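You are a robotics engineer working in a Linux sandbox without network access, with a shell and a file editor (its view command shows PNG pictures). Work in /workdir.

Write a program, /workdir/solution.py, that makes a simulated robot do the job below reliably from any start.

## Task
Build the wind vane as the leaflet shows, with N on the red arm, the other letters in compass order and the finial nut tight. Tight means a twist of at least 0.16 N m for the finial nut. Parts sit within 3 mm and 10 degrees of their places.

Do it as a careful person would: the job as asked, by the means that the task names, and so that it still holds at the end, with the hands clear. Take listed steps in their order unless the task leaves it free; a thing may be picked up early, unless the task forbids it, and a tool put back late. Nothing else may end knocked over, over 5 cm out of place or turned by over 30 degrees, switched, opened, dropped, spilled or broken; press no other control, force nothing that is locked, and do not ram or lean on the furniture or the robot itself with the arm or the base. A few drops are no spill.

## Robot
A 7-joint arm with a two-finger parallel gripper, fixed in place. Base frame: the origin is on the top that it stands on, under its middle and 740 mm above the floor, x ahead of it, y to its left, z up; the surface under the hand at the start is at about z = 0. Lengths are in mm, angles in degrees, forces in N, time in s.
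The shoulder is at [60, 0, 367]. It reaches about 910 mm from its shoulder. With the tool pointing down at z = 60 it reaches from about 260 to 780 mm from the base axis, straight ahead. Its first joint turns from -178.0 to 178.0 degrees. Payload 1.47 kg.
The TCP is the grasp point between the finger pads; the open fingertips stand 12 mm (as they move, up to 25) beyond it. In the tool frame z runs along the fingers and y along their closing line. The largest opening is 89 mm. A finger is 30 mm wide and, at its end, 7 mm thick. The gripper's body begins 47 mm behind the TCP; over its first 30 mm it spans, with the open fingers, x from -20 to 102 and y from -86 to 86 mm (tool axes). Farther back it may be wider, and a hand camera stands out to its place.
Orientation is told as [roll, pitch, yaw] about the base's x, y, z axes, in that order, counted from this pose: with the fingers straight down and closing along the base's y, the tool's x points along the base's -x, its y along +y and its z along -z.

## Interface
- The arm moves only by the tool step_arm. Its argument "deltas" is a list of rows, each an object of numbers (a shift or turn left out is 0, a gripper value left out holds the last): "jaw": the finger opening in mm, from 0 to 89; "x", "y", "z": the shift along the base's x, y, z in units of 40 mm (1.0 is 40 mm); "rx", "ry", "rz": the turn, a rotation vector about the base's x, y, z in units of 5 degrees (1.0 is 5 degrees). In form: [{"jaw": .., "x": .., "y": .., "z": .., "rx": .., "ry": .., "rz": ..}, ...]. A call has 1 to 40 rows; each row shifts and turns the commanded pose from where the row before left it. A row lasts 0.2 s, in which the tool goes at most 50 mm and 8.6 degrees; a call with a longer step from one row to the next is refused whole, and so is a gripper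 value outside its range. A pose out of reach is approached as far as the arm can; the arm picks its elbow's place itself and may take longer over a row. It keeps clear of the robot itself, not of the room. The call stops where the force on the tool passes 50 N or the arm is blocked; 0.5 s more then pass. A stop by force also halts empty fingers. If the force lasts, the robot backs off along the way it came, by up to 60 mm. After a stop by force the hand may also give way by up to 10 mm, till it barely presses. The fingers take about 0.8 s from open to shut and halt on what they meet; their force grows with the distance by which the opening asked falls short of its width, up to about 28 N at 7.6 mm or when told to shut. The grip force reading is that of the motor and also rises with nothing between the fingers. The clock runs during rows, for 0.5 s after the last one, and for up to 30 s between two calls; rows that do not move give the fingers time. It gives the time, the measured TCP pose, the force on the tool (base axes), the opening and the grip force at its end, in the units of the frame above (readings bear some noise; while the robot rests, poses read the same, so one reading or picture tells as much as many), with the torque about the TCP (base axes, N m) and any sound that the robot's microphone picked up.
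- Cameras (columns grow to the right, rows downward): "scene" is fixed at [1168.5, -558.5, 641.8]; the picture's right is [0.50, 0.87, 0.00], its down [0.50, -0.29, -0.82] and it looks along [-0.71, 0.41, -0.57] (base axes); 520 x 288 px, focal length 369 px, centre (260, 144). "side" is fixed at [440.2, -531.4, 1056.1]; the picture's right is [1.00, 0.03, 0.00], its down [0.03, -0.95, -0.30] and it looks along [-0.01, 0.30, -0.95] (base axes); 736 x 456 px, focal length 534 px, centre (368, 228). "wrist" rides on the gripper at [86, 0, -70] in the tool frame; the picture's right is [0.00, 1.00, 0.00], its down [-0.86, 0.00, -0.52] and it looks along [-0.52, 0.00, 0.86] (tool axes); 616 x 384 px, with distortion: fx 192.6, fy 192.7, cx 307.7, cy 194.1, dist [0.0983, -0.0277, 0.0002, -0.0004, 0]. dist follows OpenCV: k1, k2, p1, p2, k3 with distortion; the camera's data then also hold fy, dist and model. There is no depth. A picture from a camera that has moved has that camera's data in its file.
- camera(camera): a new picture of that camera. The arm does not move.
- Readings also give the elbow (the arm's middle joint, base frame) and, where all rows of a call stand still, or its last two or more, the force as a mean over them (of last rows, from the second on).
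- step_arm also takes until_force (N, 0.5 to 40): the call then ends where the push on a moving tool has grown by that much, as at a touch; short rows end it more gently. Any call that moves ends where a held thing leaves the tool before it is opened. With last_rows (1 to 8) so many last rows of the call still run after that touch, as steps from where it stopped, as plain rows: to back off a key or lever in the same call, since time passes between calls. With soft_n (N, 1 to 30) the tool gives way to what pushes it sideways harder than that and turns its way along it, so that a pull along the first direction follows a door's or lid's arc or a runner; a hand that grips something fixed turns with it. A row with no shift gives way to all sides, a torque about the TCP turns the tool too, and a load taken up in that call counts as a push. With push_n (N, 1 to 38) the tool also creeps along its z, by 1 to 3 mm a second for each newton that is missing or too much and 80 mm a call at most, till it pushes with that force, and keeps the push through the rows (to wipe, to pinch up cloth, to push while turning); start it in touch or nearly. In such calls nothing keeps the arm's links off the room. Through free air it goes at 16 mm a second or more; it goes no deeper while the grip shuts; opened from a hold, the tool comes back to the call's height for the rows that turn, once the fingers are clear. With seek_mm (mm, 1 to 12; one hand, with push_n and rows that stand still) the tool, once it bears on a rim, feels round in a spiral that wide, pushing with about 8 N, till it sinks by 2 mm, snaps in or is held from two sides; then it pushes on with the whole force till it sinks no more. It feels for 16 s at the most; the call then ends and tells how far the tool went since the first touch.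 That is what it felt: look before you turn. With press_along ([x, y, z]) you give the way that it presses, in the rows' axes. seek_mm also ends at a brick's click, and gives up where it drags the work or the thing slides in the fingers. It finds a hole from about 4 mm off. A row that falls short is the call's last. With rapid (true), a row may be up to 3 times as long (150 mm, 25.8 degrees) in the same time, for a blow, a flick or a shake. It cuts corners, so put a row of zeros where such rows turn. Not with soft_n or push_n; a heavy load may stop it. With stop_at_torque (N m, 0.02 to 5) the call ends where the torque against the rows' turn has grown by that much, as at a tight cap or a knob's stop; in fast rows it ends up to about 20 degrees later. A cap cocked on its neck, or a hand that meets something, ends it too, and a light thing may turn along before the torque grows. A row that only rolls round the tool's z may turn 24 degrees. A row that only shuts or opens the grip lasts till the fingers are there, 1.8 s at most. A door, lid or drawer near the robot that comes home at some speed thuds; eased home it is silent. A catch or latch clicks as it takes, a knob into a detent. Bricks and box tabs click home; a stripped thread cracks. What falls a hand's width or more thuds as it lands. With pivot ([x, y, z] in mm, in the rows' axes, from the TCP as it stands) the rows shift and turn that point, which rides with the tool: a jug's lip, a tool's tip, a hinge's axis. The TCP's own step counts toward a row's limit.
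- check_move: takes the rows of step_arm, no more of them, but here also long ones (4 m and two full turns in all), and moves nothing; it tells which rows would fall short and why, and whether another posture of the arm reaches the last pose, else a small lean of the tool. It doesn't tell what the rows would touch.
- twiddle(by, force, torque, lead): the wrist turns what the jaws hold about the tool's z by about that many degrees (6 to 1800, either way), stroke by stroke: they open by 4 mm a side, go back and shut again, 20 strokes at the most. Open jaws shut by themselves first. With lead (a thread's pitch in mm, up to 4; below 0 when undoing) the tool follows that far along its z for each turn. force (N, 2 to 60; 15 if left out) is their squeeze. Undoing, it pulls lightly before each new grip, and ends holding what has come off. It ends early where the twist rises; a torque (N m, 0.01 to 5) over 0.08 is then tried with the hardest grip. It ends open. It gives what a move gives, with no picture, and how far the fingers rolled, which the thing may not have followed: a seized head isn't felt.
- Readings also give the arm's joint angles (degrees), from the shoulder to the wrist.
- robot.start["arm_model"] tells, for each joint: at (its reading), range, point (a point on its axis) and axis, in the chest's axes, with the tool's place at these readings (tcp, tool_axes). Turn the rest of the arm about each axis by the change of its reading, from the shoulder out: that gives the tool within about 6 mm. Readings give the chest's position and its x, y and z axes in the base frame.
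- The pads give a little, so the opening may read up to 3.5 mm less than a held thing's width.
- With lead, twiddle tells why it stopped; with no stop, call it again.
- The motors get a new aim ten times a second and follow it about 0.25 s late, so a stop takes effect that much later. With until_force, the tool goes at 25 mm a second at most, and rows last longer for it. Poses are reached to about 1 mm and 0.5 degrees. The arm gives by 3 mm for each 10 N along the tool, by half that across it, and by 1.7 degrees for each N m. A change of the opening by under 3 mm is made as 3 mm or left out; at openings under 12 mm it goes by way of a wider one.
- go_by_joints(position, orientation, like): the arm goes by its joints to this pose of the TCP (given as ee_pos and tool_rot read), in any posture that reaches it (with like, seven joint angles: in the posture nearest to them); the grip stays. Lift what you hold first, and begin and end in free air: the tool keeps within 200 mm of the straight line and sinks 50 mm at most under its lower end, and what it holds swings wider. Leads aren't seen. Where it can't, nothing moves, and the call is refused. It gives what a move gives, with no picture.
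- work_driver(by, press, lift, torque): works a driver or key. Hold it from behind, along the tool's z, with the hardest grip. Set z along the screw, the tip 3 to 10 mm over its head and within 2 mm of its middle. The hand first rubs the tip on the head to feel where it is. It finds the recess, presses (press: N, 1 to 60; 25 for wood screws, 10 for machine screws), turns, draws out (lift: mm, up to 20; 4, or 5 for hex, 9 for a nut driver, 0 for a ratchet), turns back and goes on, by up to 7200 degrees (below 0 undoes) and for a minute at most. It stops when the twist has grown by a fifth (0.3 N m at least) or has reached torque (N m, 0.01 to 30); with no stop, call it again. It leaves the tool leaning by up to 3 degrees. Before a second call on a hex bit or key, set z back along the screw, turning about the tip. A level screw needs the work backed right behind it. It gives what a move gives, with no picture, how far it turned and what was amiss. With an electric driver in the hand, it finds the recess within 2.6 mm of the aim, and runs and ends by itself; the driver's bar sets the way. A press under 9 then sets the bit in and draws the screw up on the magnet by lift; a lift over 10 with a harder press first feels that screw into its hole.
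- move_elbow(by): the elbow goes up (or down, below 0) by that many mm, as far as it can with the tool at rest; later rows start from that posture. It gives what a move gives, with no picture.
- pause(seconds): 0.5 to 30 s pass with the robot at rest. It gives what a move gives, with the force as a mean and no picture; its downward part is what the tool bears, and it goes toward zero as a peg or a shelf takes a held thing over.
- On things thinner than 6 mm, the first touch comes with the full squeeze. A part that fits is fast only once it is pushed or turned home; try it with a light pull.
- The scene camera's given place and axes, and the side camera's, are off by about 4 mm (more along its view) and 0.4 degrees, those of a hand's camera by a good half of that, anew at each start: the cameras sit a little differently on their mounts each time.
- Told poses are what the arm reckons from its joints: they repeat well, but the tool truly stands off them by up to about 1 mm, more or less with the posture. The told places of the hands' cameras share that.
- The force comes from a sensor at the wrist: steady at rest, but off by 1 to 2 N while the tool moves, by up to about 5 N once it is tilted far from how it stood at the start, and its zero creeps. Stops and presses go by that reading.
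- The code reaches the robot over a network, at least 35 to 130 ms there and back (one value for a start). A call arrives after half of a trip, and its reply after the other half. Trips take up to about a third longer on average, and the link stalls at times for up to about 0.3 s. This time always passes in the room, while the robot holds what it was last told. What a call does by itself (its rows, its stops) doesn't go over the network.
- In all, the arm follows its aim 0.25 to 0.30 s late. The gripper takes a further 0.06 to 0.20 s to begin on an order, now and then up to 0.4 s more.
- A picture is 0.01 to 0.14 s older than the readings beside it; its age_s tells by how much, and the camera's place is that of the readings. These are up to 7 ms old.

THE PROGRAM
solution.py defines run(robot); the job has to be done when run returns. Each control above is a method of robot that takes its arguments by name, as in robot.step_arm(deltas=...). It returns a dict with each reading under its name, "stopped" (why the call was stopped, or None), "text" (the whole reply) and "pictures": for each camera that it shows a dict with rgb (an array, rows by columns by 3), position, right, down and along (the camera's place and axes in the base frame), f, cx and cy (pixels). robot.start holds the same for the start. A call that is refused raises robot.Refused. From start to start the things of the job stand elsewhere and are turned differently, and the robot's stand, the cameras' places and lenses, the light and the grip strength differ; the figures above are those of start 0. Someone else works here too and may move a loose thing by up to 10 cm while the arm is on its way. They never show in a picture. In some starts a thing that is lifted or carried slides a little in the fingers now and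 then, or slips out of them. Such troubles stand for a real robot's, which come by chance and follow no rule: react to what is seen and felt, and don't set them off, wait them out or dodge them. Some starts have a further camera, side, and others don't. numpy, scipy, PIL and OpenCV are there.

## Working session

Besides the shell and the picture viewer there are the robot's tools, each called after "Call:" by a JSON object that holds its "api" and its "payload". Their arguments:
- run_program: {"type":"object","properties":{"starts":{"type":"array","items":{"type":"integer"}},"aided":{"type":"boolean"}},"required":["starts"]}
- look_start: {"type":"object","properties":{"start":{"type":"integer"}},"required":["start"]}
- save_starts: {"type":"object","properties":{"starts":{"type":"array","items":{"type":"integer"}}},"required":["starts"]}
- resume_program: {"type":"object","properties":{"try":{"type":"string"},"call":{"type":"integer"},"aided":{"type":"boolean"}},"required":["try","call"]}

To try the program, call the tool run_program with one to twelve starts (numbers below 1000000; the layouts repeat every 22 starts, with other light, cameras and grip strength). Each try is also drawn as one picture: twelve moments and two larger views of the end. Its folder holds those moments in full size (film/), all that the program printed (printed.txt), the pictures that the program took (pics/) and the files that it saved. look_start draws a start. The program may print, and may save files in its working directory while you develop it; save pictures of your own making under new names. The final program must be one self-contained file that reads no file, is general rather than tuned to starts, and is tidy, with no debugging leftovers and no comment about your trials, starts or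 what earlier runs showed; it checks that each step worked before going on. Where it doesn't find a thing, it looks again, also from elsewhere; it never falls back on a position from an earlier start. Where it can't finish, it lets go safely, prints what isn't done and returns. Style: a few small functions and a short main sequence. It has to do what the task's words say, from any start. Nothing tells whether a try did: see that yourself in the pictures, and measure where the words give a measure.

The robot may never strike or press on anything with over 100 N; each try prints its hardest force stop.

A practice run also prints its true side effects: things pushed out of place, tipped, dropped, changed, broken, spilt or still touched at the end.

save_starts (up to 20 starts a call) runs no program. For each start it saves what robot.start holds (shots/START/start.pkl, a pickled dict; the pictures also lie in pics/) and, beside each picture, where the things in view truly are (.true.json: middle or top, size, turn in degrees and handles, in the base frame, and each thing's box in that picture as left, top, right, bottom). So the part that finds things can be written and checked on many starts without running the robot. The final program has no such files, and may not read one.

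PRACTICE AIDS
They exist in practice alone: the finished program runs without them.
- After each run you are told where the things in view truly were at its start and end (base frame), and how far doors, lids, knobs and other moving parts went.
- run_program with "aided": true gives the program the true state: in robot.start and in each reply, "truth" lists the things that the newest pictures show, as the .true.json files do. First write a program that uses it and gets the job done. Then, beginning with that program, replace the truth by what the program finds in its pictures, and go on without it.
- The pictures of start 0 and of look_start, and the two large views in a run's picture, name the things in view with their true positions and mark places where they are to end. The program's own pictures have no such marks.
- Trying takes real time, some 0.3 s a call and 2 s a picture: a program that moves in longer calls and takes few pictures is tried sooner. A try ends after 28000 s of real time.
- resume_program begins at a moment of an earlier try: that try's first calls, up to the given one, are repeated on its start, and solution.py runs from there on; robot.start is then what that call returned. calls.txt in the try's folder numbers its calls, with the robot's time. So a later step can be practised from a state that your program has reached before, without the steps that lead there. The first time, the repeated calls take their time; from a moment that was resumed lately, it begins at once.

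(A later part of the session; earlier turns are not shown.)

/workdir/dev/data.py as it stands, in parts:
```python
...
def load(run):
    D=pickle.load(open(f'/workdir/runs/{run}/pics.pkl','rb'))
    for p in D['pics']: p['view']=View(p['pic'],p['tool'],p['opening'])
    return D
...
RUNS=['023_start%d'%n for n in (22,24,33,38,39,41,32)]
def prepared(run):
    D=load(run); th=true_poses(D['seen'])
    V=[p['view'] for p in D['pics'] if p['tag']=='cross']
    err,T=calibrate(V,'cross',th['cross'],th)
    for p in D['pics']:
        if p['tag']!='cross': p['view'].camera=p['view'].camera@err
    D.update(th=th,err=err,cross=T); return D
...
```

```bash
cd /workdir && cat src/30_grips.py src/35_seats.py src/40_arm.py src/45_viewpoints.py src/50_fit.py
```

```text
# ---------------------------------------------------------------- ways to hold and to move a part

Hold = namedtuple('Hold', 'tool width opening cost')
Plan = namedtuple('Plan', 'hold place')


def round_sites(height, width, depths, cost=0):
    return [(height * Z, spin(2, a) @ Y, width, depths, cost) for a in range(0, 180, 15)]


# Where a part can be pinched: middle, closing line, width, how deep the pads go (best first), cost.
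SITES = {
    **dict.fromkeys('NESW', [(34 * Z, Y, 5.5, (14, 9, 4), 0), (10 * Z, Y, 18, (6, 4), 10), (10 * Z, X, 30, (6, 4), 15)]),
    'bearing': round_sites(5.2, 26, (3.5,)),
    'hub': round_sites(5.2, 54, (3.5,)),
    'scoop': [(7 * Z, Y, 15, (5, 3.5), 0), (7 * Z, Z, 14, (5, 3.5), 0),
              *[((52, -5.5, 19), spin(1, a) @ X, 35.6, (7, 5.5, 4), 15) for a in (0, 12, 24, 60, 90, 120, 150)]],
    'cover': round_sites(19, 19, (8, 5)) + round_sites(2, 54, (7, 3.5), 30),
    'vane': [(12 * Z, Y, 20, (8, 4), 0), (11 * Z, Z, 22, (6, 4), 20)],
    'nut': round_sites(10, 28, (6, 4)),
}
ENTRY = {**dict.fromkeys('NESW', 10), 'scoop': 12}
HOVER = 45


@cache
def holds(part):
    """All holds of a kind of part in which only the pads touch it, as arrays."""
    own, found = Space({part: pose()}, -np.inf, np.empty((0, 3))), []
    for middle, across, width, depths, cost in SITES[part]:
        ahead = unit(np.cross(across, np.cross(across, Z + 1e-6 * X)))
        for sign, side, depth in product((1, -1), (0, -6, 6, -10, 10, -12.5, 12.5), depths):
            axes = np.column_stack([np.cross(sign * across, ahead), sign * across, ahead])
            tools = pose(middle, axes @ spin(1, np.arange(0, 360, 10))) @ pose((side, 0, depth - tip(width)))
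            tools = tools[own.room(tools, hand_balls(width + 3)) > 1]
            found += [(T, width, width + 12, cost + abs(side) + 2 * (depths[0] - depth)) for T in tools]
    return Hold(*map(np.array, zip(*found)))


def lean(tools):
    return np.degrees(np.arccos(np.clip(-tools[..., 2, 2], -1, 1)))


def pose_cost(tools):
    """Low for a tool that stands steeply, with level pads and its camera above; endless out of reach."""
    cost = lean(tools) ** 2 / 120 + 25 * abs(tools[..., 2, 1]) + 30 * np.maximum(-tools[..., 2, 0], 0)
    return np.where(in_reach(tools) & (lean(tools) < 72), cost, np.inf)


def squeeze_cost(space, tools, options):
    """Low for holds with room for the hand, both open and shut; endless for those without."""
    cost = np.full(len(tools), np.inf)
    for width, opening in set(zip(options.width, options.opening)):
        rows = np.flatnonzero(options.width == width)
        for shape, least in ((BODY, 5), (hand_balls(width), 1), (hand_balls(opening), 1)):
            room = space.room(tools[rows], shape)
            rows, room = rows[room > least], room[room > least]
        cost[rows] = 5 * np.maximum(5 - room, 0)
    return cost


def some(options, rows):
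    return Hold(*[column[rows] for column in options])


def pick_path(tool):
    return backed(tool, HOVER), tool, shifted(tool, HOVER * Z)


def place_path(tool, drop):
    return shifted(tool, drop * Z), tool, backed(tool, HOVER)


def pick_options(space, name, lying):
    """The holds that the hand has room for where the part lies."""
    options = holds(kind(name))
    options = some(options, np.isfinite(pose_cost(lying @ options.tool)))
    tools = lying @ options.tool
    options = options._replace(cost=options.cost + pose_cost(tools) + squeeze_cost(space, tools, options))
    return some(options, np.isfinite(options.cost))


def plans(space, options, lying, places, extra, drop):
    """Yields pairs of a hold and a place that the arm can manage, the best first."""
    @cache
    def pickable(row):
        return len(space.ways(*pick_path(lying @ options.tool[row]))[0])

    cost = options.cost[:, None] + pose_cost(places @ options.tool[:, None]) + extra
    order = np.argsort(cost, axis=None)[:np.isfinite(cost).sum()]
    for first in range(0, min(len(order), 30000), 1000):
        rows, spots = np.unravel_index(order[first:first + 1000], cost.shape)
        tools = places[spots] @ options.tool[rows]
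        total = cost[rows, spots] + squeeze_cost(space, tools, some(options, rows))
        for i in np.argsort(total)[:min(np.isfinite(total).sum(), 60)]:
            path, hold = place_path(tools[i], drop), some(options, rows[i])
            swept = np.array(between(*path[:2], 10, 10) + between(*path[1:], 10, 10))
            if (space.room(swept, hand_balls(hold.opening)).min() > 1 and pickable(rows[i])
                    and len(space.ways(*path)[0])):
                yield Plan(hold, places[spots[i]])


HEIGHTS = {'bearing': 50, 'hub': 60, 'cover': 82, 'vane': 112, 'nut': 134}


def seats(things, name):
    """The poses in which a part may end, and a cost for those that the leaflet does not show."""
    cross = things['cross']
    if name in TABS:
        turns = yawed([0, 180] if name == 'W' else [0])
        return cross @ pose((*np.multiply(TABS[name], TAB_RADIUS), ARM_TOP)) @ turns, 0
    if kind(name) == 'scoop':
        pegs = things['hub'] @ yawed(PEG_ANGLES) @ pose((PEG_RADIUS, 0, 8))
        others = np.array([T for other, T in things.items() if other != name])
        return np.array([peg for peg in pegs if gap(peg, others)[0].min() > 10]), 0
    turns = np.arange(0, 360, 30)
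    extra = {'hub': 60 * (turns % 120 > 0), 'vane': 60 * (turns > 0)}.get(name, 0)
    return cross @ pose(HEIGHTS[name] * Z, spin(2, turns)), extra


def drop_of(name):
    """From how far above its seat a part is lowered."""
    return 10 + (MAST_TOP - HEIGHTS[name] if name in HEIGHTS else ENTRY[kind(name)])


# ---------------------------------------------------------------- driving the arm

class Arm:
    """The arm with its newest readings."""

    def __init__(self, robot):
        self.robot = robot
        self.note(robot.start)

    def note(self, reply):
        """Takes the readings of a reply and tells why its call was stopped, if it was."""
        turn = Rotation.from_euler('xyz', reply['tool_rot'], degrees=True).as_matrix()
        self.tool = pose(reply['ee_pos'], turn @ DOWN)
        self.joints = np.array(reply['joint angles'])
        self.opening, self.force = reply['gripper_width'], np.array(reply['wrist_force'])
        self.reply = reply
        return reply['stopped']

    def rows(self, goal, step):
        count = min(len(between(self.tool, goal, step, 6)), 40)
        change = np.r_[(goal - self.tool)[:3, 3] / 40, turn_between(self.tool, goal) / 5] / count
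        return [dict(zip(('x', 'y', 'z', 'rx', 'ry', 'rz'), change.tolist()))] * count

    def move(self, goal, step=20, **options):
        """Goes straight to a pose."""
        return self.note(self.robot.step_arm(deltas=self.rows(goal, step), **options))

    def nudge(self, *shifts):
        """Shifts the aim a little, step by step, and rests, so that the force reads true."""
        rows = [dict(zip('xyz', np.divide(shift, 40).tolist())) for shift in shifts]
        return self.note(self.robot.step_arm(deltas=rows + [{}, {}]))

    def circle(self, radius):
        angles = np.linspace(0, 2 * np.pi, 11)
        ring = radius * np.column_stack([np.cos(angles), np.sin(angles), 0 * angles])
        return self.nudge(*np.diff([0 * Z, *ring, 0 * Z], axis=0))

    def jaws(self, opening):
        return self.note(self.robot.step_arm(deltas=[{'jaw': float(min(opening, 89))}]))

    def hop(self, q):
        """Goes by the joints to a posture nearby."""
        goal = frames(q)[6]
        angles = Rotation.from_matrix(goal[:3, :3] @ DOWN).as_euler('xyz', degrees=True)
        return self.note(self.robot.go_by_joints(position=goal[:3, 3].tolist(), orientation=angles.tolist(),
                                                 like=q.tolist()))

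    def travel(self, space, shape, *path):
        """Goes round everything to the start of a path, in a posture that can follow it."""
        for stride in (45, 30, 20, 12):
            nodes = route(space, shape, self.joints, *space.ways(*path))
            with suppress(self.robot.Refused):
                for a, b in zip(nodes, nodes[1:]):
                    for q in joint_steps(a, b, stride):
                        if stop := self.hop(q):
                            raise Trouble(stop)
                return
        raise Trouble('the robot refuses every way')


def viewpoints(space, arm, mount, target, way, distance):
    """Tool poses from which the hand camera sees a target from about that way and distance, the best first."""
    count = 1500
    ways = unit(unit(way) + RANDOM.normal(0, 0.45, (count, 3)) * RANDOM.random((count, 1)))
    farther = 1 + 0.7 * RANDOM.random(count) ** 2
    right = unit(np.cross(ways, RANDOM.normal(size=(count, 3))))
    axes = np.stack([right, np.cross(right, ways), -ways], -1) @ spin(0, RANDOM.uniform(-22, -4, count))
    tools = pose(target + ways * distance * farther[:, None], axes) @ inverse(mount)
    cost = np.degrees(np.arccos(ways @ unit(way))) + 70 * (farther - 1) + lean(tools) ** 2 / 150
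    cost += 0.06 * gap(tools, arm.tool)[1]
    tools, cost = tools[in_reach(tools)], cost[in_reach(tools)]
    sight = balls([0], [0], np.linspace(0.2, 0.7, 8) * distance, 1)
    clear = space.room(tools, hand_balls(round(arm.opening))) > 15
    clear &= space.room(tools @ mount @ pose(R=spin(0, 13)), sight) > 3
    found = []
    for i in np.flatnonzero(clear)[np.argsort(cost[clear])][:200]:
        q, awkward = space.ways(tools[i])
        if len(q):
            found.append((cost[i] + 0.08 * (norm(q - arm.joints, axis=1) + awkward).min(), i))
        if len(found) == 6:
            break
    return [tools[i] for _, i in sorted(found)]


# ---------------------------------------------------------------- fitting models to pictures

Match = namedtuple('Match', 'points pull miss weight support')


def hand_pieces(opening):
    side, end = opening / 2, tip(opening)
    finger = [box((-17, 17), (side, side + 8), (end - 45, end + 1)), box((-13, 13), (side + 2, side + 15), (end - 45, end - 9)),
              np.vstack([box((-20, 20), (side + 2, side + 20), [end - 26]), box((-20, 20), (8, 0.7 * side + 62), [-60])])]
    return [*finger, *[piece * (1, -1, 1) for piece in finger], box((-40, 40), (-60, 60), (-160, -45))]


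@cache
def faces(part, opening=0):
    """The planes of each piece of a model."""
    return [np.unique(ConvexHull(piece).equations.round(4), axis=0)
            for piece in (hand_pieces(opening) if part == 'hand' else PIECES[part])]


@cache
def edges(part):
    """Short stretches of a model's edges: middle, span and the normals of the faces on both sides."""
    spacing, rows = max(1.5, np.median(np.ptp(np.vstack(PIECES[part]), axis=0)) / 50), []
    for piece in PIECES[part]:
        hull = ConvexHull(piece)
        for i, k in product(range(len(hull.simplices)), range(3)):
            normals = hull.equations[[i, hull.neighbors[i, k]], :3]
            if i < hull.neighbors[i, k] and normals[0] @ normals[1] < 0.9999:
                a, b = piece[np.delete(hull.simplices[i], k)]
                count = int(norm(b - a) / spacing) + 1
                rows += [(a + (t + 0.5) / count * (b - a), (b - a) / count, *normals) for t in range(count)]
    rows = np.array(rows)
    for planes, (out, back) in product(faces(part), ((2, 3), (3, 2))):
        beside = rows[:, 0] + 0.5 * rows[:, out] - 0.15 * rows[:, back]
        rows = rows[(beside @ planes[:, :3].T + planes[:, 3]).max(1) > 0]
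    return rows


def covered(points, eye, T, pieces):
    """Which points a thing at pose T hides from the eye."""
    hidden, ends = np.zeros(len(points), bool), apply(inverse(T), np.vstack([points, eye]))
    for planes in pieces:
        heights = ends @ planes[:, :3].T + planes[:, 3] + 0.3
        near, far = heights[:-1], heights[-1]
        t = near / (near - far + 1e-9)
        enter = np.where(near > 0, np.where(far > 0, 2, t), 0).max(1)
        hidden |= enter < np.where((near <= 0) & (far > 0), t, 1).min(1)
    return hidden


class View:
    """A picture of the hand camera, freed of its distortion."""
    ZOOM = 1.5

    def __init__(self, picture, tool, opening):
        K = np.array([[picture['f'], 0, picture['cx']], [0, picture['fy'], picture['cy']], [0, 0, 1]])
        self.size = np.multiply(picture['rgb'].shape[1::-1], self.ZOOM).astype(int)
        self.focal, self.centre = self.ZOOM * picture['f'], self.ZOOM * K[:2, 2]
        lens = np.column_stack([self.focal * X, self.focal * Y, (*self.centre, 1)])
        maps = cv2.initUndistortRectifyMap(K, np.array(picture['dist']), None, lens, self.size, cv2.CV_32FC1)
        self.rgb = cv2.remap(np.float32(picture['rgb']), *maps, cv2.INTER_CUBIC, borderMode=cv2.BORDER_REPLICATE)
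        self.valid = cv2.erode(cv2.remap(np.ones(picture['rgb'].shape[:2], np.uint8), *maps, cv2.INTER_NEAREST),
                               np.ones((7, 7)), borderValue=0)
        self.slopes = [cv2.Scharr(self.rgb, -1, *way, scale=1 / 32) for way in ((1, 0), (0, 1))]
        self.tool, self.opening = tool, opening
        self.camera = pose(picture['position'], np.column_stack([picture[axis] for axis in ('right', 'down', 'along')]))

    def project(self, points):
        local = apply(inverse(self.camera), points)
        return self.focal * local[..., :2] / np.maximum(local[..., 2:], 1) + self.centre

    def sees(self, points, things):
        """Which points are in the picture and not hidden."""
        seen, eye = sample(self.valid, self.project(points)[None])[0] > 0, self.camera[:3, 3]
        seen[seen] = ~covered(points[seen], eye, self.tool, faces('hand', round(self.opening)))
        for name, T in things.items():
            middle, radius = bounds(name)
            rays, line = points[seen] - eye, apply(T, middle[None])[0] - eye
            near = np.flatnonzero(seen)[norm(np.cross(unit(rays), line), axis=1) < radius]
            if len(near):
                seen[near] = ~covered(points[near], eye, T, faces(kind(name)))
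        return seen

    def outline(self, name, T, things):
        """The stretches of a thing's edges that show in the picture."""
        rows = edges(kind(name))
        facing = np.einsum('nk,njk->nj', unit(apply(inverse(T), self.camera[None, :3, 3]) - rows[:, 0]), rows[:, 2:])
        rim = (facing[:, 0] > 0) != (facing[:, 1] > 0)
        crease = (facing.min(1) > 0.1) & ((rows[:, 2] * rows[:, 3]).sum(1) < 0.8)
        rows = rows[rim | crease]
        return rows[self.sees(apply(T, rows[:, 0]), {**things, name: T})]

    def match(self, rows, T, reach):
        """Looks across each stretch, within reach (pixels), for the edge in the picture."""
        points = apply(T, rows[:, 0])
        at = self.project(points)
        span = self.project(apply(T, rows[:, 0] + rows[:, 1])) - at
        along, steps = unit(span), np.arange(-int(2 * reach) - 2, int(2 * reach) + 3)
        across = along[:, ::-1] * (1, -1)
        slope = np.stack([sample(image, at[:, None] + steps[:, None] * across[:, None]) for image in self.slopes], -1)
        height, slant = [norm(np.einsum('nsck,nk->nsc', slope, way), axis=2) for way in (across, along)]
        before, peak, after = height[:, :-2], height[:, 1:-1], height[:, 2:]
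        miss = steps[1:-1] + 0.5 * (after - before) / np.maximum(2 * peak - before - after, 1e-6)
        clear = np.maximum(peak - slant[:, 1:-1], 0) * (peak >= np.maximum(before, after))
        worth = clear / (clear + 6) * np.exp(-0.5 * np.minimum(miss / reach, 9) ** 2)
        best = np.arange(len(rows)), worth.argmax(1)
        local = apply(inverse(self.camera), points)
        pull = np.column_stack([across, -(across * local[:, :2]).sum(1) / local[:, 2]]) * self.focal / local[:, 2:]
        return Match(points, pull @ self.camera[:3, :3].T, miss[best].clip(-50, 50), worth[best], norm(span, axis=1))


def sample(image, at):
    return cv2.remap(image, np.float32(at), None, cv2.INTER_LINEAR) if at.size else np.zeros(at.shape[:2] + image.shape[2:])


@cache
def bounds(name):
    """Middle and radius of a ball round a thing."""
    corners = np.vstack(PIECES[kind(name)])
    middle = (corners.min(0) + corners.max(0)) / 2
    return middle, norm(corners - middle, axis=1).max()


def middle_of(name, T):
    return apply(T, bounds(name)[0][None])[0]


def levers(points, pull, about):
    """How a shift (mm) and a turn (degrees) about a point move the edges across the picture."""
    return np.hstack([pull, np.radians(np.cross(points - about, pull))])


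def twisted(T, twist, about):
    return pose(about + twist[:3], turn_matrix(twist[3:])) @ shifted(T, -about)


def fit(views, name, T, things, doubt, reach):
    """Fits a thing's edges to the pictures. doubt: how far shift and turn may be off, per axis.

    Returns the pose and the share of its outline that the pictures bear out."""
    start, about, twist = T, middle_of(name, T), np.zeros(6)
    for turn, width in enumerate(np.geomspace(reach, 1.1, 9)):
        if turn % 3 == 0:
            outlines = [view.outline(name, T, things) for view in views]
        found = Match(*map(np.concatenate, zip(*[view.match(rows, T, width) for view, rows in zip(views, outlines)])))
        J, weight = levers(found.points, found.pull, middle_of(name, T)), found.weight * found.support / (4 * width ** 2)
        stiffness = np.diag(np.power(doubt, -2.))
        twist += np.linalg.solve(J.T * weight @ J + stiffness, J.T * weight @ found.miss - stiffness @ twist)
        T = twisted(start, twist, about)
    return T, found.weight @ found.support / (found.support.sum() + 20)


def calibrate(views, name, T, things):
    """Finds how the camera sits on its mount, from pictures of one upright thing. Returns that and its pose."""
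    told, start, about, twist = [view.camera for view in views], T, middle_of(name, T), np.zeros(12)
    stiffness = np.diag(np.power([10, 10, 0.5, 0.1, 0.1, 5, 3, 3, 4, 0.4, 0.4, 0.4], -2.))
    for width in np.geomspace(6, 1.1, 12):
        normal, pull = stiffness.copy(), -stiffness @ twist
        for view in views:
            found, C = view.match(view.outline(name, T, things), T, width), view.camera
            J = np.hstack([levers(found.points, found.pull, middle_of(name, T)),
                           -levers(found.points, found.pull, C[:3, 3]) @ np.kron(np.eye(2), C[:3, :3])])
            weight = found.weight * found.support / (4 * width ** 2)
            normal, pull = normal + J.T * weight @ J, pull + J.T * weight @ found.miss
        twist += np.linalg.solve(normal, pull)
        T, error = twisted(start, twist[:6], about), pose(twist[6:9], turn_matrix(twist[9:]))
        for view, camera in zip(views, told):
            view.camera = camera @ error
    return error, T
```

```bash
cd /workdir && for f in dev/lib.py dev/data.py dev/shape.py dev/truthpose.py dev/pcommon.py dev/c1.py dev/p1.py dev/build.sh /tmp/b.py; do echo "## $f"; cat $f; done; du -sh runs; df -h . | tail -1
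```

```text
## dev/lib.py
import sys,glob,pickle,time,json
sys.path.insert(0,'/workdir/dev')
for _f in sorted(glob.glob('/workdir/src/*.py')): exec(compile(open(_f).read(),_f,'exec'))
exec(compile(open('/workdir/dev/truthpose.py').read(),'truthpose','exec'))
from truth import things as saved_things
np.set_printoptions(precision=2,suppress=True,linewidth=200)
def save(p,im): cv2.imwrite(p,np.ascontiguousarray(im[:,:,::-1]))
## dev/data.py
exec(open('/workdir/dev/lib.py').read())
def load(run):
    D=pickle.load(open(f'/workdir/runs/{run}/pics.pkl','rb'))
    for p in D['pics']: p['view']=View(p['pic'],p['tool'],p['opening'])
    return D
def draw(view,items,things={},size=(300,300),focus=None,gamma=.7,pad=1.15,dots=True):
    name,T=focus or items[0]
    uv=view.project(apply(T,np.vstack(PIECES[kind(name)]))); lo,hi=uv.min(0),uv.max(0)
    z=min(np.array(size)/((hi-lo)*pad+6)); o=(lo+hi)/2-np.array(size)/2/z
    im=cv2.warpAffine(np.uint8(255*(view.rgb.clip(0,255)/255)**gamma),np.array([[z,0,-o[0]*z],[0,z,-o[1]*z]]),size,flags=cv2.INTER_CUBIC)
    for name,T in items if dots else []:
        for p in (view.project(apply(T,view.outline(name,T,things)[:,0]))-o)*z:
            cv2.circle(im,tuple((p*16).astype(int).tolist()),14,(255,0,255),-1,cv2.LINE_AA,4)
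    return im
def sheet(ims,n,path='/tmp/a.png'):
    ims=list(ims)
    while len(ims)%n: ims.append(0*ims[0])
    save(path,np.vstack([np.hstack(ims[i:i+n]) for i in range(0,len(ims),n)]))
RUNS=['023_start%d'%n for n in (22,24,33,38,39,41,32)]
def prepared(run):
    D=load(run); th=true_poses(D['seen'])
    V=[p['view'] for p in D['pics'] if p['tag']=='cross']
    err,T=calibrate(V,'cross',th['cross'],th)
    for p in D['pics']:
        if p['tag']!='cross': p['view'].camera=p['view'].camera@err
    D.update(th=th,err=err,cross=T); return D
def of(D,*tags): return [p['view'] for p in D['pics'] if p['tag'] in tags]
## dev/shape.py
exec(open('/workdir/dev/data.py').read())
def setm(part,pieces):
    PIECES[part]=pieces
    for f in (faces,edges,bounds,surface): f.cache_clear()
def tune(part,build,P,cases,rounds=3,doubt=(3,3,.15,.1,.1,3),fixed=()):
    """cases: list of [views,T,things]"""
    P=dict(P)
    def score():
        setm(part,build(**P)); a=b=0
        for V,T,th in cases:
            for v in V:
                m=v.match(v.outline(part,T,th),T,1.0); a+=m.weight@m.support; b+=m.support.sum()
        return a/b
    for r in range(rounds):
        setm(part,build(**P))
        for c in cases: c[1]=fit(c[0],part,c[3] if len(c)>3 else c[1],c[2],doubt,3)[0]
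        for k in P:
            if k in fixed: continue
            x=P[k]; h=(.6,.35,.25,.2)[r]; xs=x+h*np.array([-2,-1,0,1,2]); ys=[]
            for P[k] in xs: ys.append(score())
            c2=np.polyfit(xs-x,ys,2); i=int(np.argmax(ys))
            P[k]=round(float(x+np.clip(-c2[1]/2/c2[0],-2*h,2*h) if c2[0]<0 and 0<i<4 else xs[i]),2)
        print(part,round(score(),3),P,flush=True)
    return P
def cases_of(DS,name):
    out=[]
    for D in DS:
        for k,T in D['th'].items():
            if kind(k)==name and of(D,k): out.append([of(D,k),T if name!='cross' else D['cross'],{a:b for a,b in D['th'].items() if a!=k and name=='cross'}])
    return out
def ring(r,z): return lathe((r,z-.1),(r,z+.3))
## dev/truthpose.py
TRUE_NAMES = {'north letter':'N','east letter':'E','south letter':'S','west letter':'W','ball bearing':'bearing','cup hub':'hub','wind scoop':'scoop','hub cover':'cover','fish vane':'vane','finial nut':'nut','compass cross':'cross','leaflet':'leaflet','cup board':'board','vane rest':'rest'}
def true_poses(things):
    out = {}; k = 0
    for t in things:
        n = TRUE_NAMES.get(t['name'])
        if n is None: continue
        pts = np.vstack(PIECES[n]); mid = (pts.min(0) + pts.max(0)) / 2
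        if n == 'board': mid = np.array([0, 0, 10.])
        R = spin(2, t['yaw'])
        if n == 'scoop':
            k += 1; n = f'scoop {k}'
            if t['tilt'] > 60:
                ext = t['foot_top_z'][1] - t['foot_top_z'][0]
                R = R @ (spin(0, 90) if ext < 23 else spin(1, -(ext - 20) / 77 * 57.3) @ spin(0, -90))
        if n == 'vane': R = R @ spin(1, t['tilt'])
        out[n] = pose(np.array(t['centre']) - R @ mid, R)
    return out
## dev/pcommon.py

import pickle
LOG = open('log.txt', 'w')
def log(*a): print(*a, file=LOG, flush=True)
np.set_printoptions(precision=2, suppress=True, linewidth=200)
PICS = []
def snap(arm, tag, held=None):
    r = arm.robot.camera(camera='wrist')
    PICS.append(dict(tag=tag, pic=r['pictures']['wrist'], tool=arm.tool.copy(), opening=arm.opening, truth=r['truth'], held=held))
def truth(robot):
    out = {}
    for cam in ('scene', 'wrist'):
        for t in robot.camera(camera=cam)['truth']: out[(t['name'], tuple(t['centre']))] = t
    return list(out.values())
def state(arm, tag, ref=None):
    log(f'{tag:14s} t={arm.reply["clock"]:.0f}', arm.tool[:3, 3] - (0 if ref is None else ref[:3, 3]), 'F', arm.force, 'w', arm.opening, (arm.reply['stopped'] or '')[:70])
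def show(robot, name):
    log('   true', [(t['centre'], t['yaw'], t['tilt']) for t in truth(robot) if TRUE_NAMES.get(t['name']) in (kind(name), 'cross', 'hub' if 'scoop' in name else '')])

## dev/c1.py
def run(robot):
    arm = Arm(robot); seen = {}
    p = robot.start['pictures']['wrist']
    mount = inverse(arm.tool) @ pose(p['position'], np.column_stack([p['right'], p['down'], p['along']]))
    def take(tag):
        snap(arm, tag); PICS[-1]['joints'] = arm.joints
        for t in PICS[-1]['truth']: seen[(t['name'], tuple(t['centre']) if t['name'] == 'wind scoop' else 0)] = t
    def look(space, target, way, distance, tag):
        for tool in viewpoints(space, arm, mount, np.array(target, float), way, distance)[:3]:
            try: arm.travel(space, hand_balls(round(arm.opening)), tool)
            except Trouble as e: log(tag, 'TROUBLE', e); continue
            take(tag); log(tag, arm.reply['clock'], (arm.tool @ mount)[:3, 3] - target, lean(arm.tool).round()); return
        log(tag, 'NO VIEW')
    take('start')
    arm.move(shifted(arm.tool, max(345 - arm.tool[2, 3], 1) * Z)); arm.jaws(0)
    high = Space({}, 285)
    for a in (-50, 0, 50):
        look(high, SHOULDER * X + spin(2, a) @ (380 * X), Z - 0.15 * spin(2, a) @ X, 400, 'survey')
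        for t in robot.camera(camera='scene')['truth']: seen[(t['name'], tuple(t['centre']) if t['name'] == 'wind scoop' else 0)] = t
    cross = true_poses(seen.values())['cross']
    for x in (-120, 120):
        look(high, apply(cross, np.array([[x, 300, 80]]))[0], cross[:3, :3] @ (Z - 0.6 * Y), 380, 'survey')
    th = true_poses(seen.values())
    low = Space({k: th[k] for k in ('cross', 'leaflet')}, 110)
    for x, y in ((-110, 130), (-330, 130), (-330, -120), (-110, -120), (110, -120), (330, -120), (330, 130), (110, 130)):
        look(low, apply(cross, np.array([[x, y, 0]]))[0], cross[:3, :3] @ (Z - 0.25 * Y * np.sign(y)), 250, 'low')
    th = true_poses(seen.values()); log(list(th))
    sp = Space(th)
    for a in (45, 135, 225, 315):
        look(sp, cross[:3, 3] + 40 * Z, cross[:3, :3] @ spin(2, a) @ (0.7 * X + Z), 220, 'cross')
    for name, T in th.items():
        if kind(name) in SITES:
            mid = apply(T, surface(name)).mean(0)
            for a in (90, 0, -90):
                look(sp, mid, spin(2, heading(T[:3, 0]) + a) @ (0.9 * X + Z), 125 if name != 'vane' else 160, name)
    pickle.dump(dict(pics=PICS, mount=mount, seen=list(seen.values())), open('pics.pkl', 'wb'))
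## dev/p1.py
def lower(arm, seat, rims, push, end=0.3):
    arm.nudge(); zero, radius = arm.force, 0.4
    for _ in range(70):
        left, force = (arm.tool - seat)[2, 3], arm.force - zero
        log('     ', (arm.tool - seat)[:3, 3], force, arm.opening, radius)
        if left < end or force[2] > push and left < 2.5: return True
        if force[2] > push:
            radius += 0.5
            if radius > 3.5: return False
            arm.circle(radius)
            if left - (arm.tool - seat)[2, 3] > 0.5: radius = 0.4
        else:
            step = np.clip(min(left - rim - 2 for rim in (*rims, 0) if left > rim - 2.5), 1, 20)
            n = int(step / 4) + 1
            arm.nudge(*[np.r_[0.15 * force[:2], -step] / n] * n)
    return False

def press(arm, goal, most, zero, hold=0.5):
    stuck, step = 0, 0.8
    for _ in range(70):
        miss, force = (goal - arm.tool)[:3, 3], arm.force - zero
        log('     p', -miss, force, arm.opening, step)
        if miss[2] > -0.2: return True
        if force[2] > most: return False
        before = arm.tool[2, 3]
        n = int(step / 2) + 1
        arm.nudge(*[np.r_[0.15 * force[:2] + hold * miss[:2], -step] / n] * n)
        sank = before - arm.tool[2, 3]
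        step = np.clip(min(sank * 1.5, -miss[2] - sank - 3), 0.9, 5)

def travel(arm, space, shape, *path):
    for attempt in range(4):
        nodes = route(space, shape, arm.joints, *space.ways(*path))
        try:
            for a, b in zip(nodes, nodes[1:]):
                for q in joint_steps(a, b, 45 / (1 + attempt)):
                    stop = arm.hop(q)
                    if stop: raise Trouble(stop)
            return
        except arm.robot.Refused as e:
            log('REFUSED', arm.joints.tolist(), q.round(1).tolist(), frames(np.linspace(arm.joints, q, 5))[:, 6, :3, 3].round().tolist())

def fork(at, yaw, tilt, z):
    R = spin(2, yaw) @ DOWN @ spin(1, tilt)
    corner = np.array([-12.5 * np.sign(tilt) * -1 * 0 + 12.5 * np.sign(-R[2, 0]) * (tilt != 0), 0, tip(13) - 3.5])
    return pose(np.r_[at[:2], z + 3.5] - R @ corner, R)

def run(robot):
    arm = Arm(robot)
    th = {k: np.array(v) for k, v in min(LAYOUTS, key=lambda L: norm(np.array(L[0]) - robot.start['ee_pos']))[1].items()}
    arm.move(shifted(arm.tool, 60 * Z))
    for name in ['bearing', 'hub', 'scoop 1', 'scoop 2', 'scoop 3', 'cover', 'vane', 'nut']:
        now = true_poses(truth(robot))
        for k, T in now.items():
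            if kind(k) != 'scoop' and (k in ('cross', 'hub', name) or k not in th): th[k] = T
        if name not in th: continue
        sp = Space({k: v for k, v in th.items() if k != name})
        op = pick_options(sp, name, th[name])
        if name == 'nut': op = some(op, (op.tool[:, 2, 2] < -.999) & (norm(op.tool[:, :2, 3], axis=1) < .1))
        pl, ex = seats(th, name)
        p = next(plans(sp, op, th[name], pl, ex, drop_of(name)), None) if len(op.cost) else None
        if p is None: log(name, 'NO PLAN'); continue
        g, pt = th[name] @ p.hold.tool, p.place @ p.hold.tool
        log('=====', name, p.hold.width, round(lean(g)), round(lean(pt)))
        path = pick_path(g)
        arm.jaws(p.hold.opening)
        travel(arm, Space(th), hand_balls(p.hold.opening), *path); snap(arm, name + ' hover')
        arm.move(g, 8, until_force=5); snap(arm, name + ' around')
        arm.jaws(0); state(arm, 'shut', g); held = inverse(arm.tool) @ th[name]; held[1, 3] = inverse(p.hold.tool)[1, 3]
        arm.move(path[2], 10); state(arm, 'lift', g); snap(arm, name + ' lifted', held)
        if arm.opening < 2: continue
        pt = p.place @ inverse(held); path = place_path(pt, drop_of(name))
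        if not len(sp.ways(*path)[0]): path = place_path(p.place @ p.hold.tool, drop_of(name))
        travel(arm, sp, np.vstack([hand_balls(p.hold.width), load_balls(name, held)]), *path)
        snap(arm, name + ' above', held); show(robot, name)
        entry = drop_of(name) - 10
        arm.move(shifted(pt, (entry + 3) * Z), 3); state(arm, 'near', pt); snap(arm, name + ' near', held)
        if name == 'nut':
            arm.nudge(); zero = arm.force
            lower(arm, pt, [entry], 3, end=entry - 3); show(robot, name)
            for k in range(4):
                arm.note(robot.twiddle(by=360 if k == 0 else 1080, force=15, torque=0.22, lead=2)); state(arm, 'twiddle', pt); log(arm.reply['text'][:600]); show(robot, name)
        elif name == 'bearing':
            arm.nudge(); zero = arm.force
            while arm.force[2] - zero[2] < 4 and (arm.tool - pt)[2, 3] > entry - 5: arm.nudge((*(0.15 * (arm.force - zero)[:2]), -1)); state(arm, '   down', pt)
            for radius in (1, 1.7, 2.4):
                arm.circle(radius); state(arm, '   circle', pt)
                if arm.force[2] - zero[2] < 4: arm.nudge((*(0.15 * (arm.force - zero)[:2]), -1)); state(arm, '   down', pt)
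            show(robot, name)
            press(arm, shifted(arm.tool, -4 * Z), 30, zero, 0); show(robot, name)
            at = (arm.tool @ held)[:3, 3] + 10 * Z
            arm.jaws(38); arm.move(shifted(arm.tool, 20 * Z)); arm.jaws(13); show(robot, name)
            yaw = heading(arm.tool[:3, 1]) - 90; tilt = 30 if arm.tool[2, 0] < 0 else -30
            for t, z0, z1 in ((0, at[2] + 8, 80), (30, 84, 58)):
                arm.move(fork(at, yaw, t, z0), 10); arm.nudge(); state(arm, 'fork', fork(at, yaw, t, z1))
                if t == 0: zero = arm.force
                press(arm, fork(at, yaw, t, z1), 38, zero); show(robot, name); snap(arm, 'pressed')
                arm.nudge(*[3 * Z] * 5)
            arm.jaws(30)
        else:
            ok = lower(arm, pt, [entry, entry - 12] if name in HEIGHTS else [entry], 2.5); log('lowered', ok)
            show(robot, name)
            arm.jaws(p.hold.opening); state(arm, 'open', pt)
        arm.move(backed(arm.tool, HOVER), 10, until_force=8); state(arm, 'back', pt); snap(arm, name + ' done'); show(robot, name)
        th[name] = p.place
        pickle.dump(PICS, open('pics.pkl', 'wb'))
## dev/build.sh
#!/bin/bash
# usage: build.sh [extra files appended]
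cd /workdir; cat src/*.py "$@" > solution.py; python -m py_compile solution.py; rm -rf __pycache__; wc -l solution.py
## /tmp/b.py
exec(open('/workdir/dev/shape.py').read())
DS=[prepared(r) for r in RUNS]; ims=[]
def go(part,build,P,**k):
    C=cases_of(DS,part); tune(part,build,P,C,**k)
    ims.extend(draw(v,[(part,c[1])]) for c in C[:2] for v in c[0][:3])
if sys.argv[1]=='a':
    go('bearing',lambda r,h,a,b,c:[lathe((r,0),(r,h)),ring(a,h),ring(b,h+.3),ring(c,h+.6)],dict(r=13,h=10,a=10,b=7,c=4.5),fixed=('h',))
    go('hub',lambda r,h,b,c,pr,pw,ph,pt:[lathe((r,0),(r,h)),lathe((b,8),(b,22)),ring(c,22),*[(np.vstack([box((-pw,pw),(-pw,pw),(8,ph-2)),box((-pt,pt),(-pt,pt),[ph])])+pr*X)@spin(2,a).T for a in PEG_ANGLES]],dict(r=27,h=8,b=8,c=4.5,pr=18,pw=3,ph=20,pt=2.2))
    go('cover',lambda r,h,b,c:[lathe((r,0),(r,h),(11,8)),lathe((b,8),(b,30)),ring(c,30)],dict(r=27,h=4,b=9.6,c=4.5))
    go('nut',lambda r,lo,hi,c,top:[lathe((r,lo),(r,hi)),lathe((8.5,0),(8.5,lo)),lathe((c,hi),(.5,top))],dict(r=14,lo=3,hi=15,c=10,top=28))
else:
    go('cross',lambda L,w,h,r,rh,p0,p1,m,tl,tw,th,tr:[box((-L,L),(-w,w),(0,h)),box((-w,w),(-L,L),(0,h)),lathe((r,0),(r,rh)),lathe((p0,rh),(p1,50)),lathe((m,50),(m,146),sides=12),*[box((-tl,tl),(-tw,tw),(h,th))+np.multiply((*way,0),tr) for way in TABS.values()]],dict(L=123,w=16,h=14,r=42,rh=18,p0=15,p1=11,m=4,tl=6.5,tw=2.5,th=24,tr=105))
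sheet(ims,6,f'/tmp/{sys.argv[1]}.png')
1.5G	runs
/dev/vda        252G  2.9G   79G   4% /
```

```bash
cd /workdir && python - <<'E'
import re
s=open('src/50_fit.py').read()
s=s.replace("self.rgb = cv2.remap(np.float32(picture['rgb']), *maps,","self.rgb = cv2.remap(picture['rgb'], *maps,")
s=s.replace("        self.slopes = [cv2.Scharr(self.rgb, -1, *way, scale=1 / 32) for way in ((1, 0), (0, 1))]\n","")
s=s.replace("    def project(self, points):","""    @cached_property
    def slopes(self):
        return [cv2.Scharr(self.rgb, cv2.CV_16S, *way) for way in ((1, 0), (0, 1))]

    def project(self, points):""")
s=s.replace("for image in self.slopes], -1)\n","for image in self.slopes], -1) / 32\n")
open('src/50_fit.py','w').write(s)
s=open('dev/data.py').read()
s=s.replace("""def load(run):
    D=pickle.load(open(f'/workdir/runs/{run}/pics.pkl','rb'))
""","""def load(run,tags=None):
    D=pickle.load(open(f'/workdir/runs/{run}/pics.pkl','rb'))
    D['pics']=[p for p in D['pics'] if tags is None or p['tag'].split()[0] in (*tags,'cross')]
""").replace("def prepared(run):\n    D=load(run);","def prepared(run,tags=None):\n    D=load(run,tags);")
open('dev/data.py','w').write(s)
s=open('/tmp/b.py').read()
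s=s.replace("DS=[prepared(r) for r in RUNS]","DS=[prepared(r,('bearing','hub','cover','nut') if sys.argv[1]=='a' else ()) for r in RUNS]")
open('/tmp/b.py','w').write(s)
E
(time python /tmp/b.py a) > /tmp/a.txt 2>&1 & (time python /tmp/b.py b) > /tmp/b.txt 2>&1; wait; cat /tmp/a.txt /tmp/b.txt
```

```text
bearing 0.489 {'r': 12.86, 'h': 10, 'a': 9.8, 'b': 6.82, 'c': 4.33}
bearing 0.501 {'r': 12.87, 'h': 10, 'a': 9.79, 'b': 6.74, 'c': 4.31}
bearing 0.504 {'r': 12.89, 'h': 10, 'a': 9.8, 'b': 6.73, 'c': 4.36}
hub 0.408 {'r': 27.06, 'h': 7.91, 'b': 7.4, 'c': 4.34, 'pr': 17.76, 'pw': 2.73, 'ph': 19.07, 'pt': 2.17}
hub 0.422 {'r': 27.13, 'h': 7.81, 'b': 7.47, 'c': 4.32, 'pr': 17.76, 'pw': 2.91, 'ph': 19.27, 'pt': 2.08}
hub 0.426 {'r': 27.16, 'h': 7.81, 'b': 7.5, 'c': 4.34, 'pr': 17.73, 'pw': 2.96, 'ph': 19.28, 'pt': 2.09}
cover 0.544 {'r': 27.27, 'h': 4.57, 'b': 9.55, 'c': 4.3}
cover 0.556 {'r': 27.3, 'h': 4.57, 'b': 9.56, 'c': 4.55}
cover 0.557 {'r': 27.3, 'h': 4.57, 'b': 9.57, 'c': 4.55}
nut 0.468 {'r': 13.92, 'lo': 4.2, 'hi': 13.8, 'c': 11.2, 'top': 29.2}
nut 0.537 {'r': 14.13, 'lo': 4.15, 'hi': 14.09, 'c': 11.33, 'top': 28.91}
nut 0.549 {'r': 14.17, 'lo': 4.18, 'hi': 14.08, 'c': 11.49, 'top': 28.87}

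real	0m28.408s
user	0m26.947s
sys	0m1.183s
cross 0.573 {'L': 122.78, 'w': 15.46, 'h': 13.36, 'r': 43.2, 'rh': 16.8, 'p0': 15.01, 'p1': 10.93, 'm': 3.94, 'tl': 6.53, 'tw': 2.85, 'th': 24.76, 'tr': 105.61}
cross 0.589 {'L': 123.48, 'w': 15.5, 'h': 13.28, 'r': 43.62, 'rh': 16.1, 'p0': 15.26, 'p1': 10.97, 'm': 3.96, 'tl': 6.45, 'tw': 2.62, 'th': 25.05, 'tr': 105.62}
cross 0.594 {'L': 123.29, 'w': 15.51, 'h': 13.29, 'r': 43.45, 'rh': 15.97, 'p0': 15.23, 'p1': 11.0, 'm': 3.97, 'tl': 6.34, 'tw': 2.44, 'th': 25.48, 'tr': 105.61}

real	0m36.692s
user	0m35.533s
sys	0m0.644s
```

View /tmp/a.png

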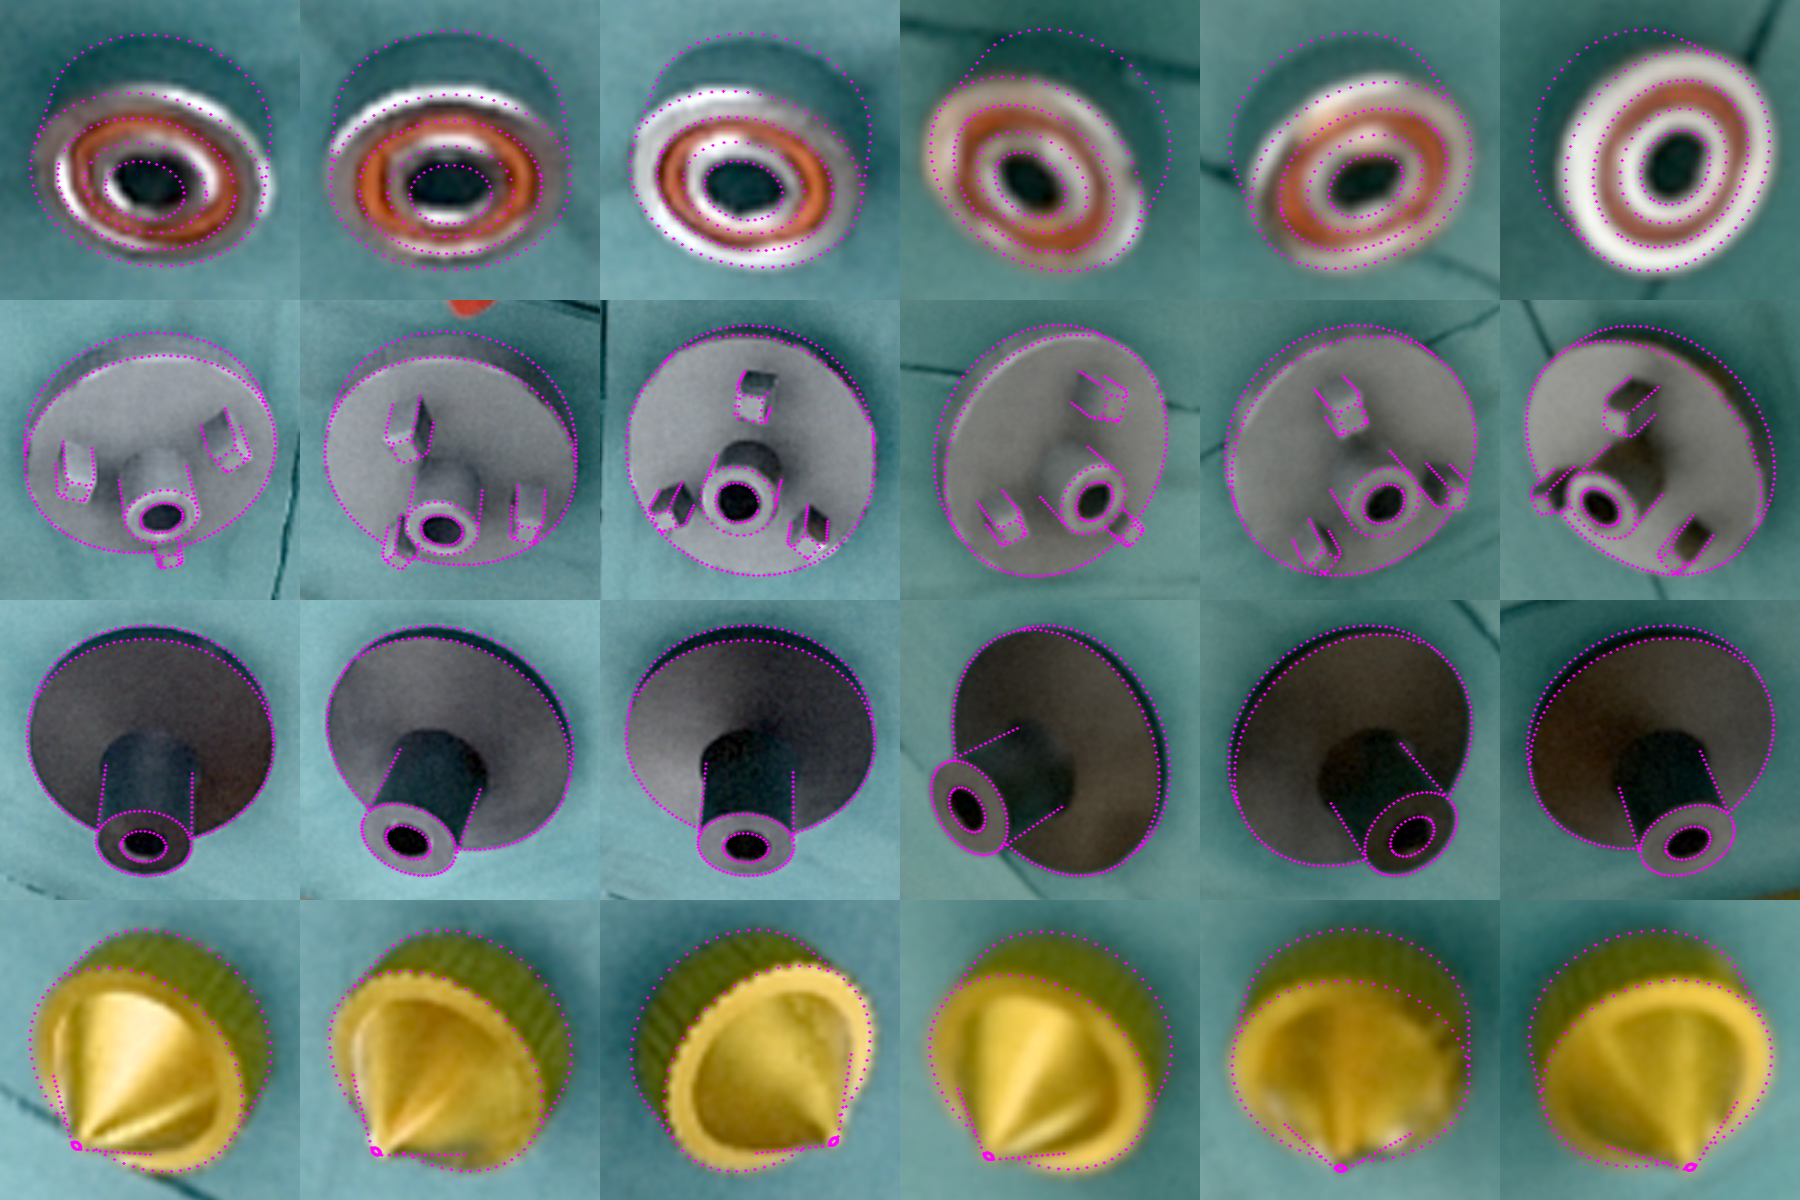

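View /tmp/b.png

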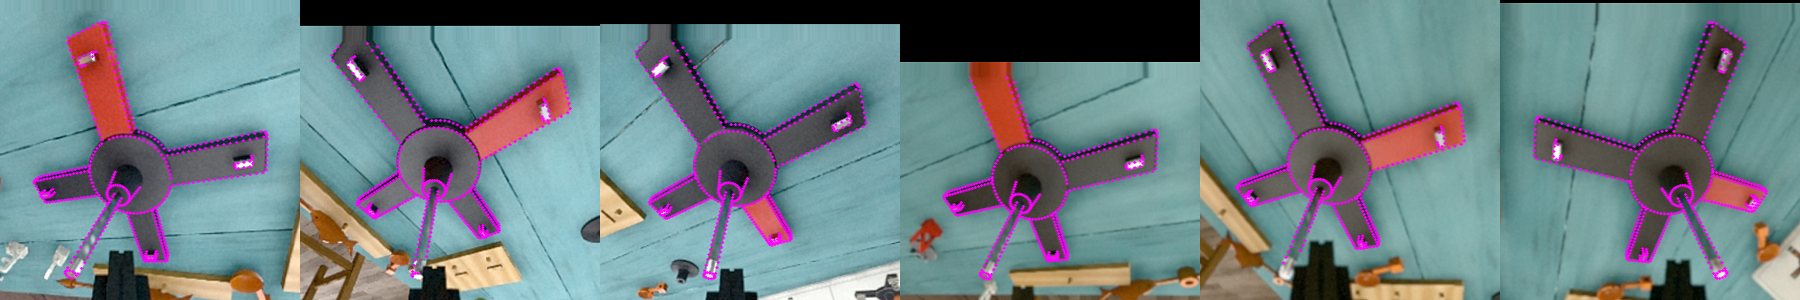

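```bash
cd /workdir && python - <<'E'
import json
d=json.load(open('shots/0/pics/000_scene.true.json')) if False else None
import glob
f=sorted(glob.glob('shots/0/pics/*.true.json')); print(f)
for t in json.load(open(f[0])) if isinstance(json.load(open(f[0])),list) else json.load(open(f[0]))['things']:
    print(t)
E
grep -h "true" runs/011_start5/log.txt | head -12
```

```text
['shots/0/pics/000_scene.true.json', 'shots/0/pics/000_side.true.json', 'shots/0/pics/000_wrist.true.json']
{'name': 'north letter', 'centre': [248.0, -95.0, 27.0], 'size': [30.0, 18.0, 54.0], 'yaw': -136.0, 'tilt': 0, 'foot_top_z': [0.0, 54.0], 'box': [236, 108, 246, 126]}
{'name': 'east letter', 'centre': [208.0, -215.0, 27.0], 'size': [30.0, 18.0, 54.0], 'yaw': 151.0, 'tilt': 0, 'foot_top_z': [0.0, 54.0], 'box': [199, 112, 206, 130]}
{'name': 'south letter', 'centre': [294.0, -231.0, 27.0], 'size': [30.0, 18.0, 53.0], 'yaw': 45.0, 'tilt': 0, 'foot_top_z': [0.0, 53.0], 'box': [203, 127, 214, 145]}
{'name': 'west letter', 'centre': [290.0, 54.0, 27.0], 'size': [37.0, 18.0, 54.0], 'yaw': 64.0, 'tilt': 0, 'foot_top_z': [0.0, 54.0], 'box': [281, 103, 292, 119]}
{'name': 'ball bearing', 'centre': [88.0, -290.0, 5.0], 'size': [26.0, 26.0, 10.0], 'yaw': -33.0, 'tilt': 0, 'foot_top_z': [0.0, 10.0], 'box': [164, 113, 172, 119]}
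{'name': 'cup hub', 'centre': [249.0, -26.0, 11.0], 'size': [54.0, 54.0, 22.0], 'yaw': -86.0, 'tilt': 0, 'foot_top_z': [0.0, 22.0], 'box': [252, 111, 267, 123]}
{'name': 'wind scoop', 'centre': [561.0, -293.0, 9.0], 'size': [77.0, 20.0, 37.0], 'yaw': 103.0, 'tilt': 90, 'foot_top_z': [-4.0, 22.0], 'box': [218, 189, 243, 214]}
{'name': 'wind scoop', 'centre': [703.0, -302.0, 25.0], 'size': [77.0, 20.0, 37.0], 'yaw': 78.0, 'tilt': 10, 'foot_top_z': [0.0, 49.0], 'box': [237, 227, 273, 251]}
{'name': 'wind scoop', 'centre': [765.0, 49.0, 9.0], 'size': [77.0, 20.0, 37.0], 'yaw': -12.0, 'tilt': 90, 'foot_top_z': [-4.0, 22.0], 'box': [377, 190, 406, 212]}
{'name': 'hub cover', 'centre': [643.0, 15.0, 15.0], 'size': [54.0, 54.0, 30.0], 'yaw': -147.0, 'tilt': 0, 'foot_top_z': [0.0, 30.0], 'box': [338, 170, 359, 187]}
{'name': 'fish vane', 'centre': [380.0, -289.0, 32.0], 'size': [222.0, 20.0, 40.0], 'yaw': 172.0, 'tilt': 0, 'foot_top_z': [12.0, 52.0], 'box': [191, 136, 213, 184]}
{'name': 'finial nut', 'centre': [779.0, -233.0, 14.0], 'size': [28.0, 28.0, 28.0], 'yaw': 165.0, 'tilt': 0, 'foot_top_z': [0.0, 28.0], 'box': [294, 246, 308, 260]}
{'name': 'compass cross', 'centre': [450.0, -115.0, 73.0], 'size': [246.0, 246.0, 146.0], 'yaw': 0.0, 'tilt': 0, 'foot_top_z': [0.0, 146.0], 'box': [227, 113, 306, 183]}
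{'name': 'leaflet', 'centre': [355.0, 225.0, 133.0], 'size': [420.0, 193.0, 265.0], 'yaw': 9.0, 'tilt': 0, 'foot_top_z': [0.0, 265.0], 'box': [277, 18, 422, 151]}
{'name': 'cup board', 'centre': [655.0, -204.0, 10.0], 'size': [110.0, 180.0, 20.0], 'yaw': -4.0, 'tilt': 0, 'foot_top_z': [0.0, 20.0], 'box': [237, 186, 325, 243]}
{'name': 'vane rest', 'centre': [441.0, -286.0, 12.0], 'size': [200.0, 40.0, 24.0], 'yaw': -7.0, 'tilt': 0, 'foot_top_z': [0.0, 24.0], 'box': [195, 150, 230, 201]}
   true [([350.0, -110.0, 61.0], 0.0, 0), ([350.0, -215.0, 73.0], 0.0, 0)]
   true [([350.0, -110.0, 41.0], 0.0, 0), ([350.0, -215.0, 73.0], 0.0, 0)]
   true [([455.0, -215.0, 62.0], 0.0, 0), ([350.0, -215.0, 73.0], 0.0, 0)]
   true [([455.0, -215.0, 41.0], 0.0, 0), ([350.0, -215.0, 73.0], 0.0, 0)]
   true [([244.0, -214.0, 61.0], 0.0, 0), ([350.0, -215.0, 73.0], 0.0, 0)]
   true [([245.0, -216.0, 41.0], 0.0, 0), ([350.0, -215.0, 73.0], 0.0, 0)]
   true [([350.0, -320.0, 60.0], 1.0, 0), ([350.0, -215.0, 73.0], 0.0, 0), ([349.0, -320.0, 60.0], 1.0, 0)]
   true [([350.0, -320.0, 41.0], 0.0, 0), ([350.0, -215.0, 73.0], 0.0, 0)]
   true [([351.0, -214.0, 161.0], 0.0, 0), ([350.0, -215.0, 73.0], 0.0, 0)]
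   true [([343.0, -218.0, 148.0], 1.0, 6), ([343.0, -218.0, 73.0], 0.0, 0)]
   true [([344.0, -218.0, 167.0], 120.0, 0), ([343.0, -218.0, 73.0], 0.0, 0)]
   true [([342.0, -215.0, 163.0], 121.0, 0), ([343.0, -218.0, 73.0], 0.0, 0)]
```

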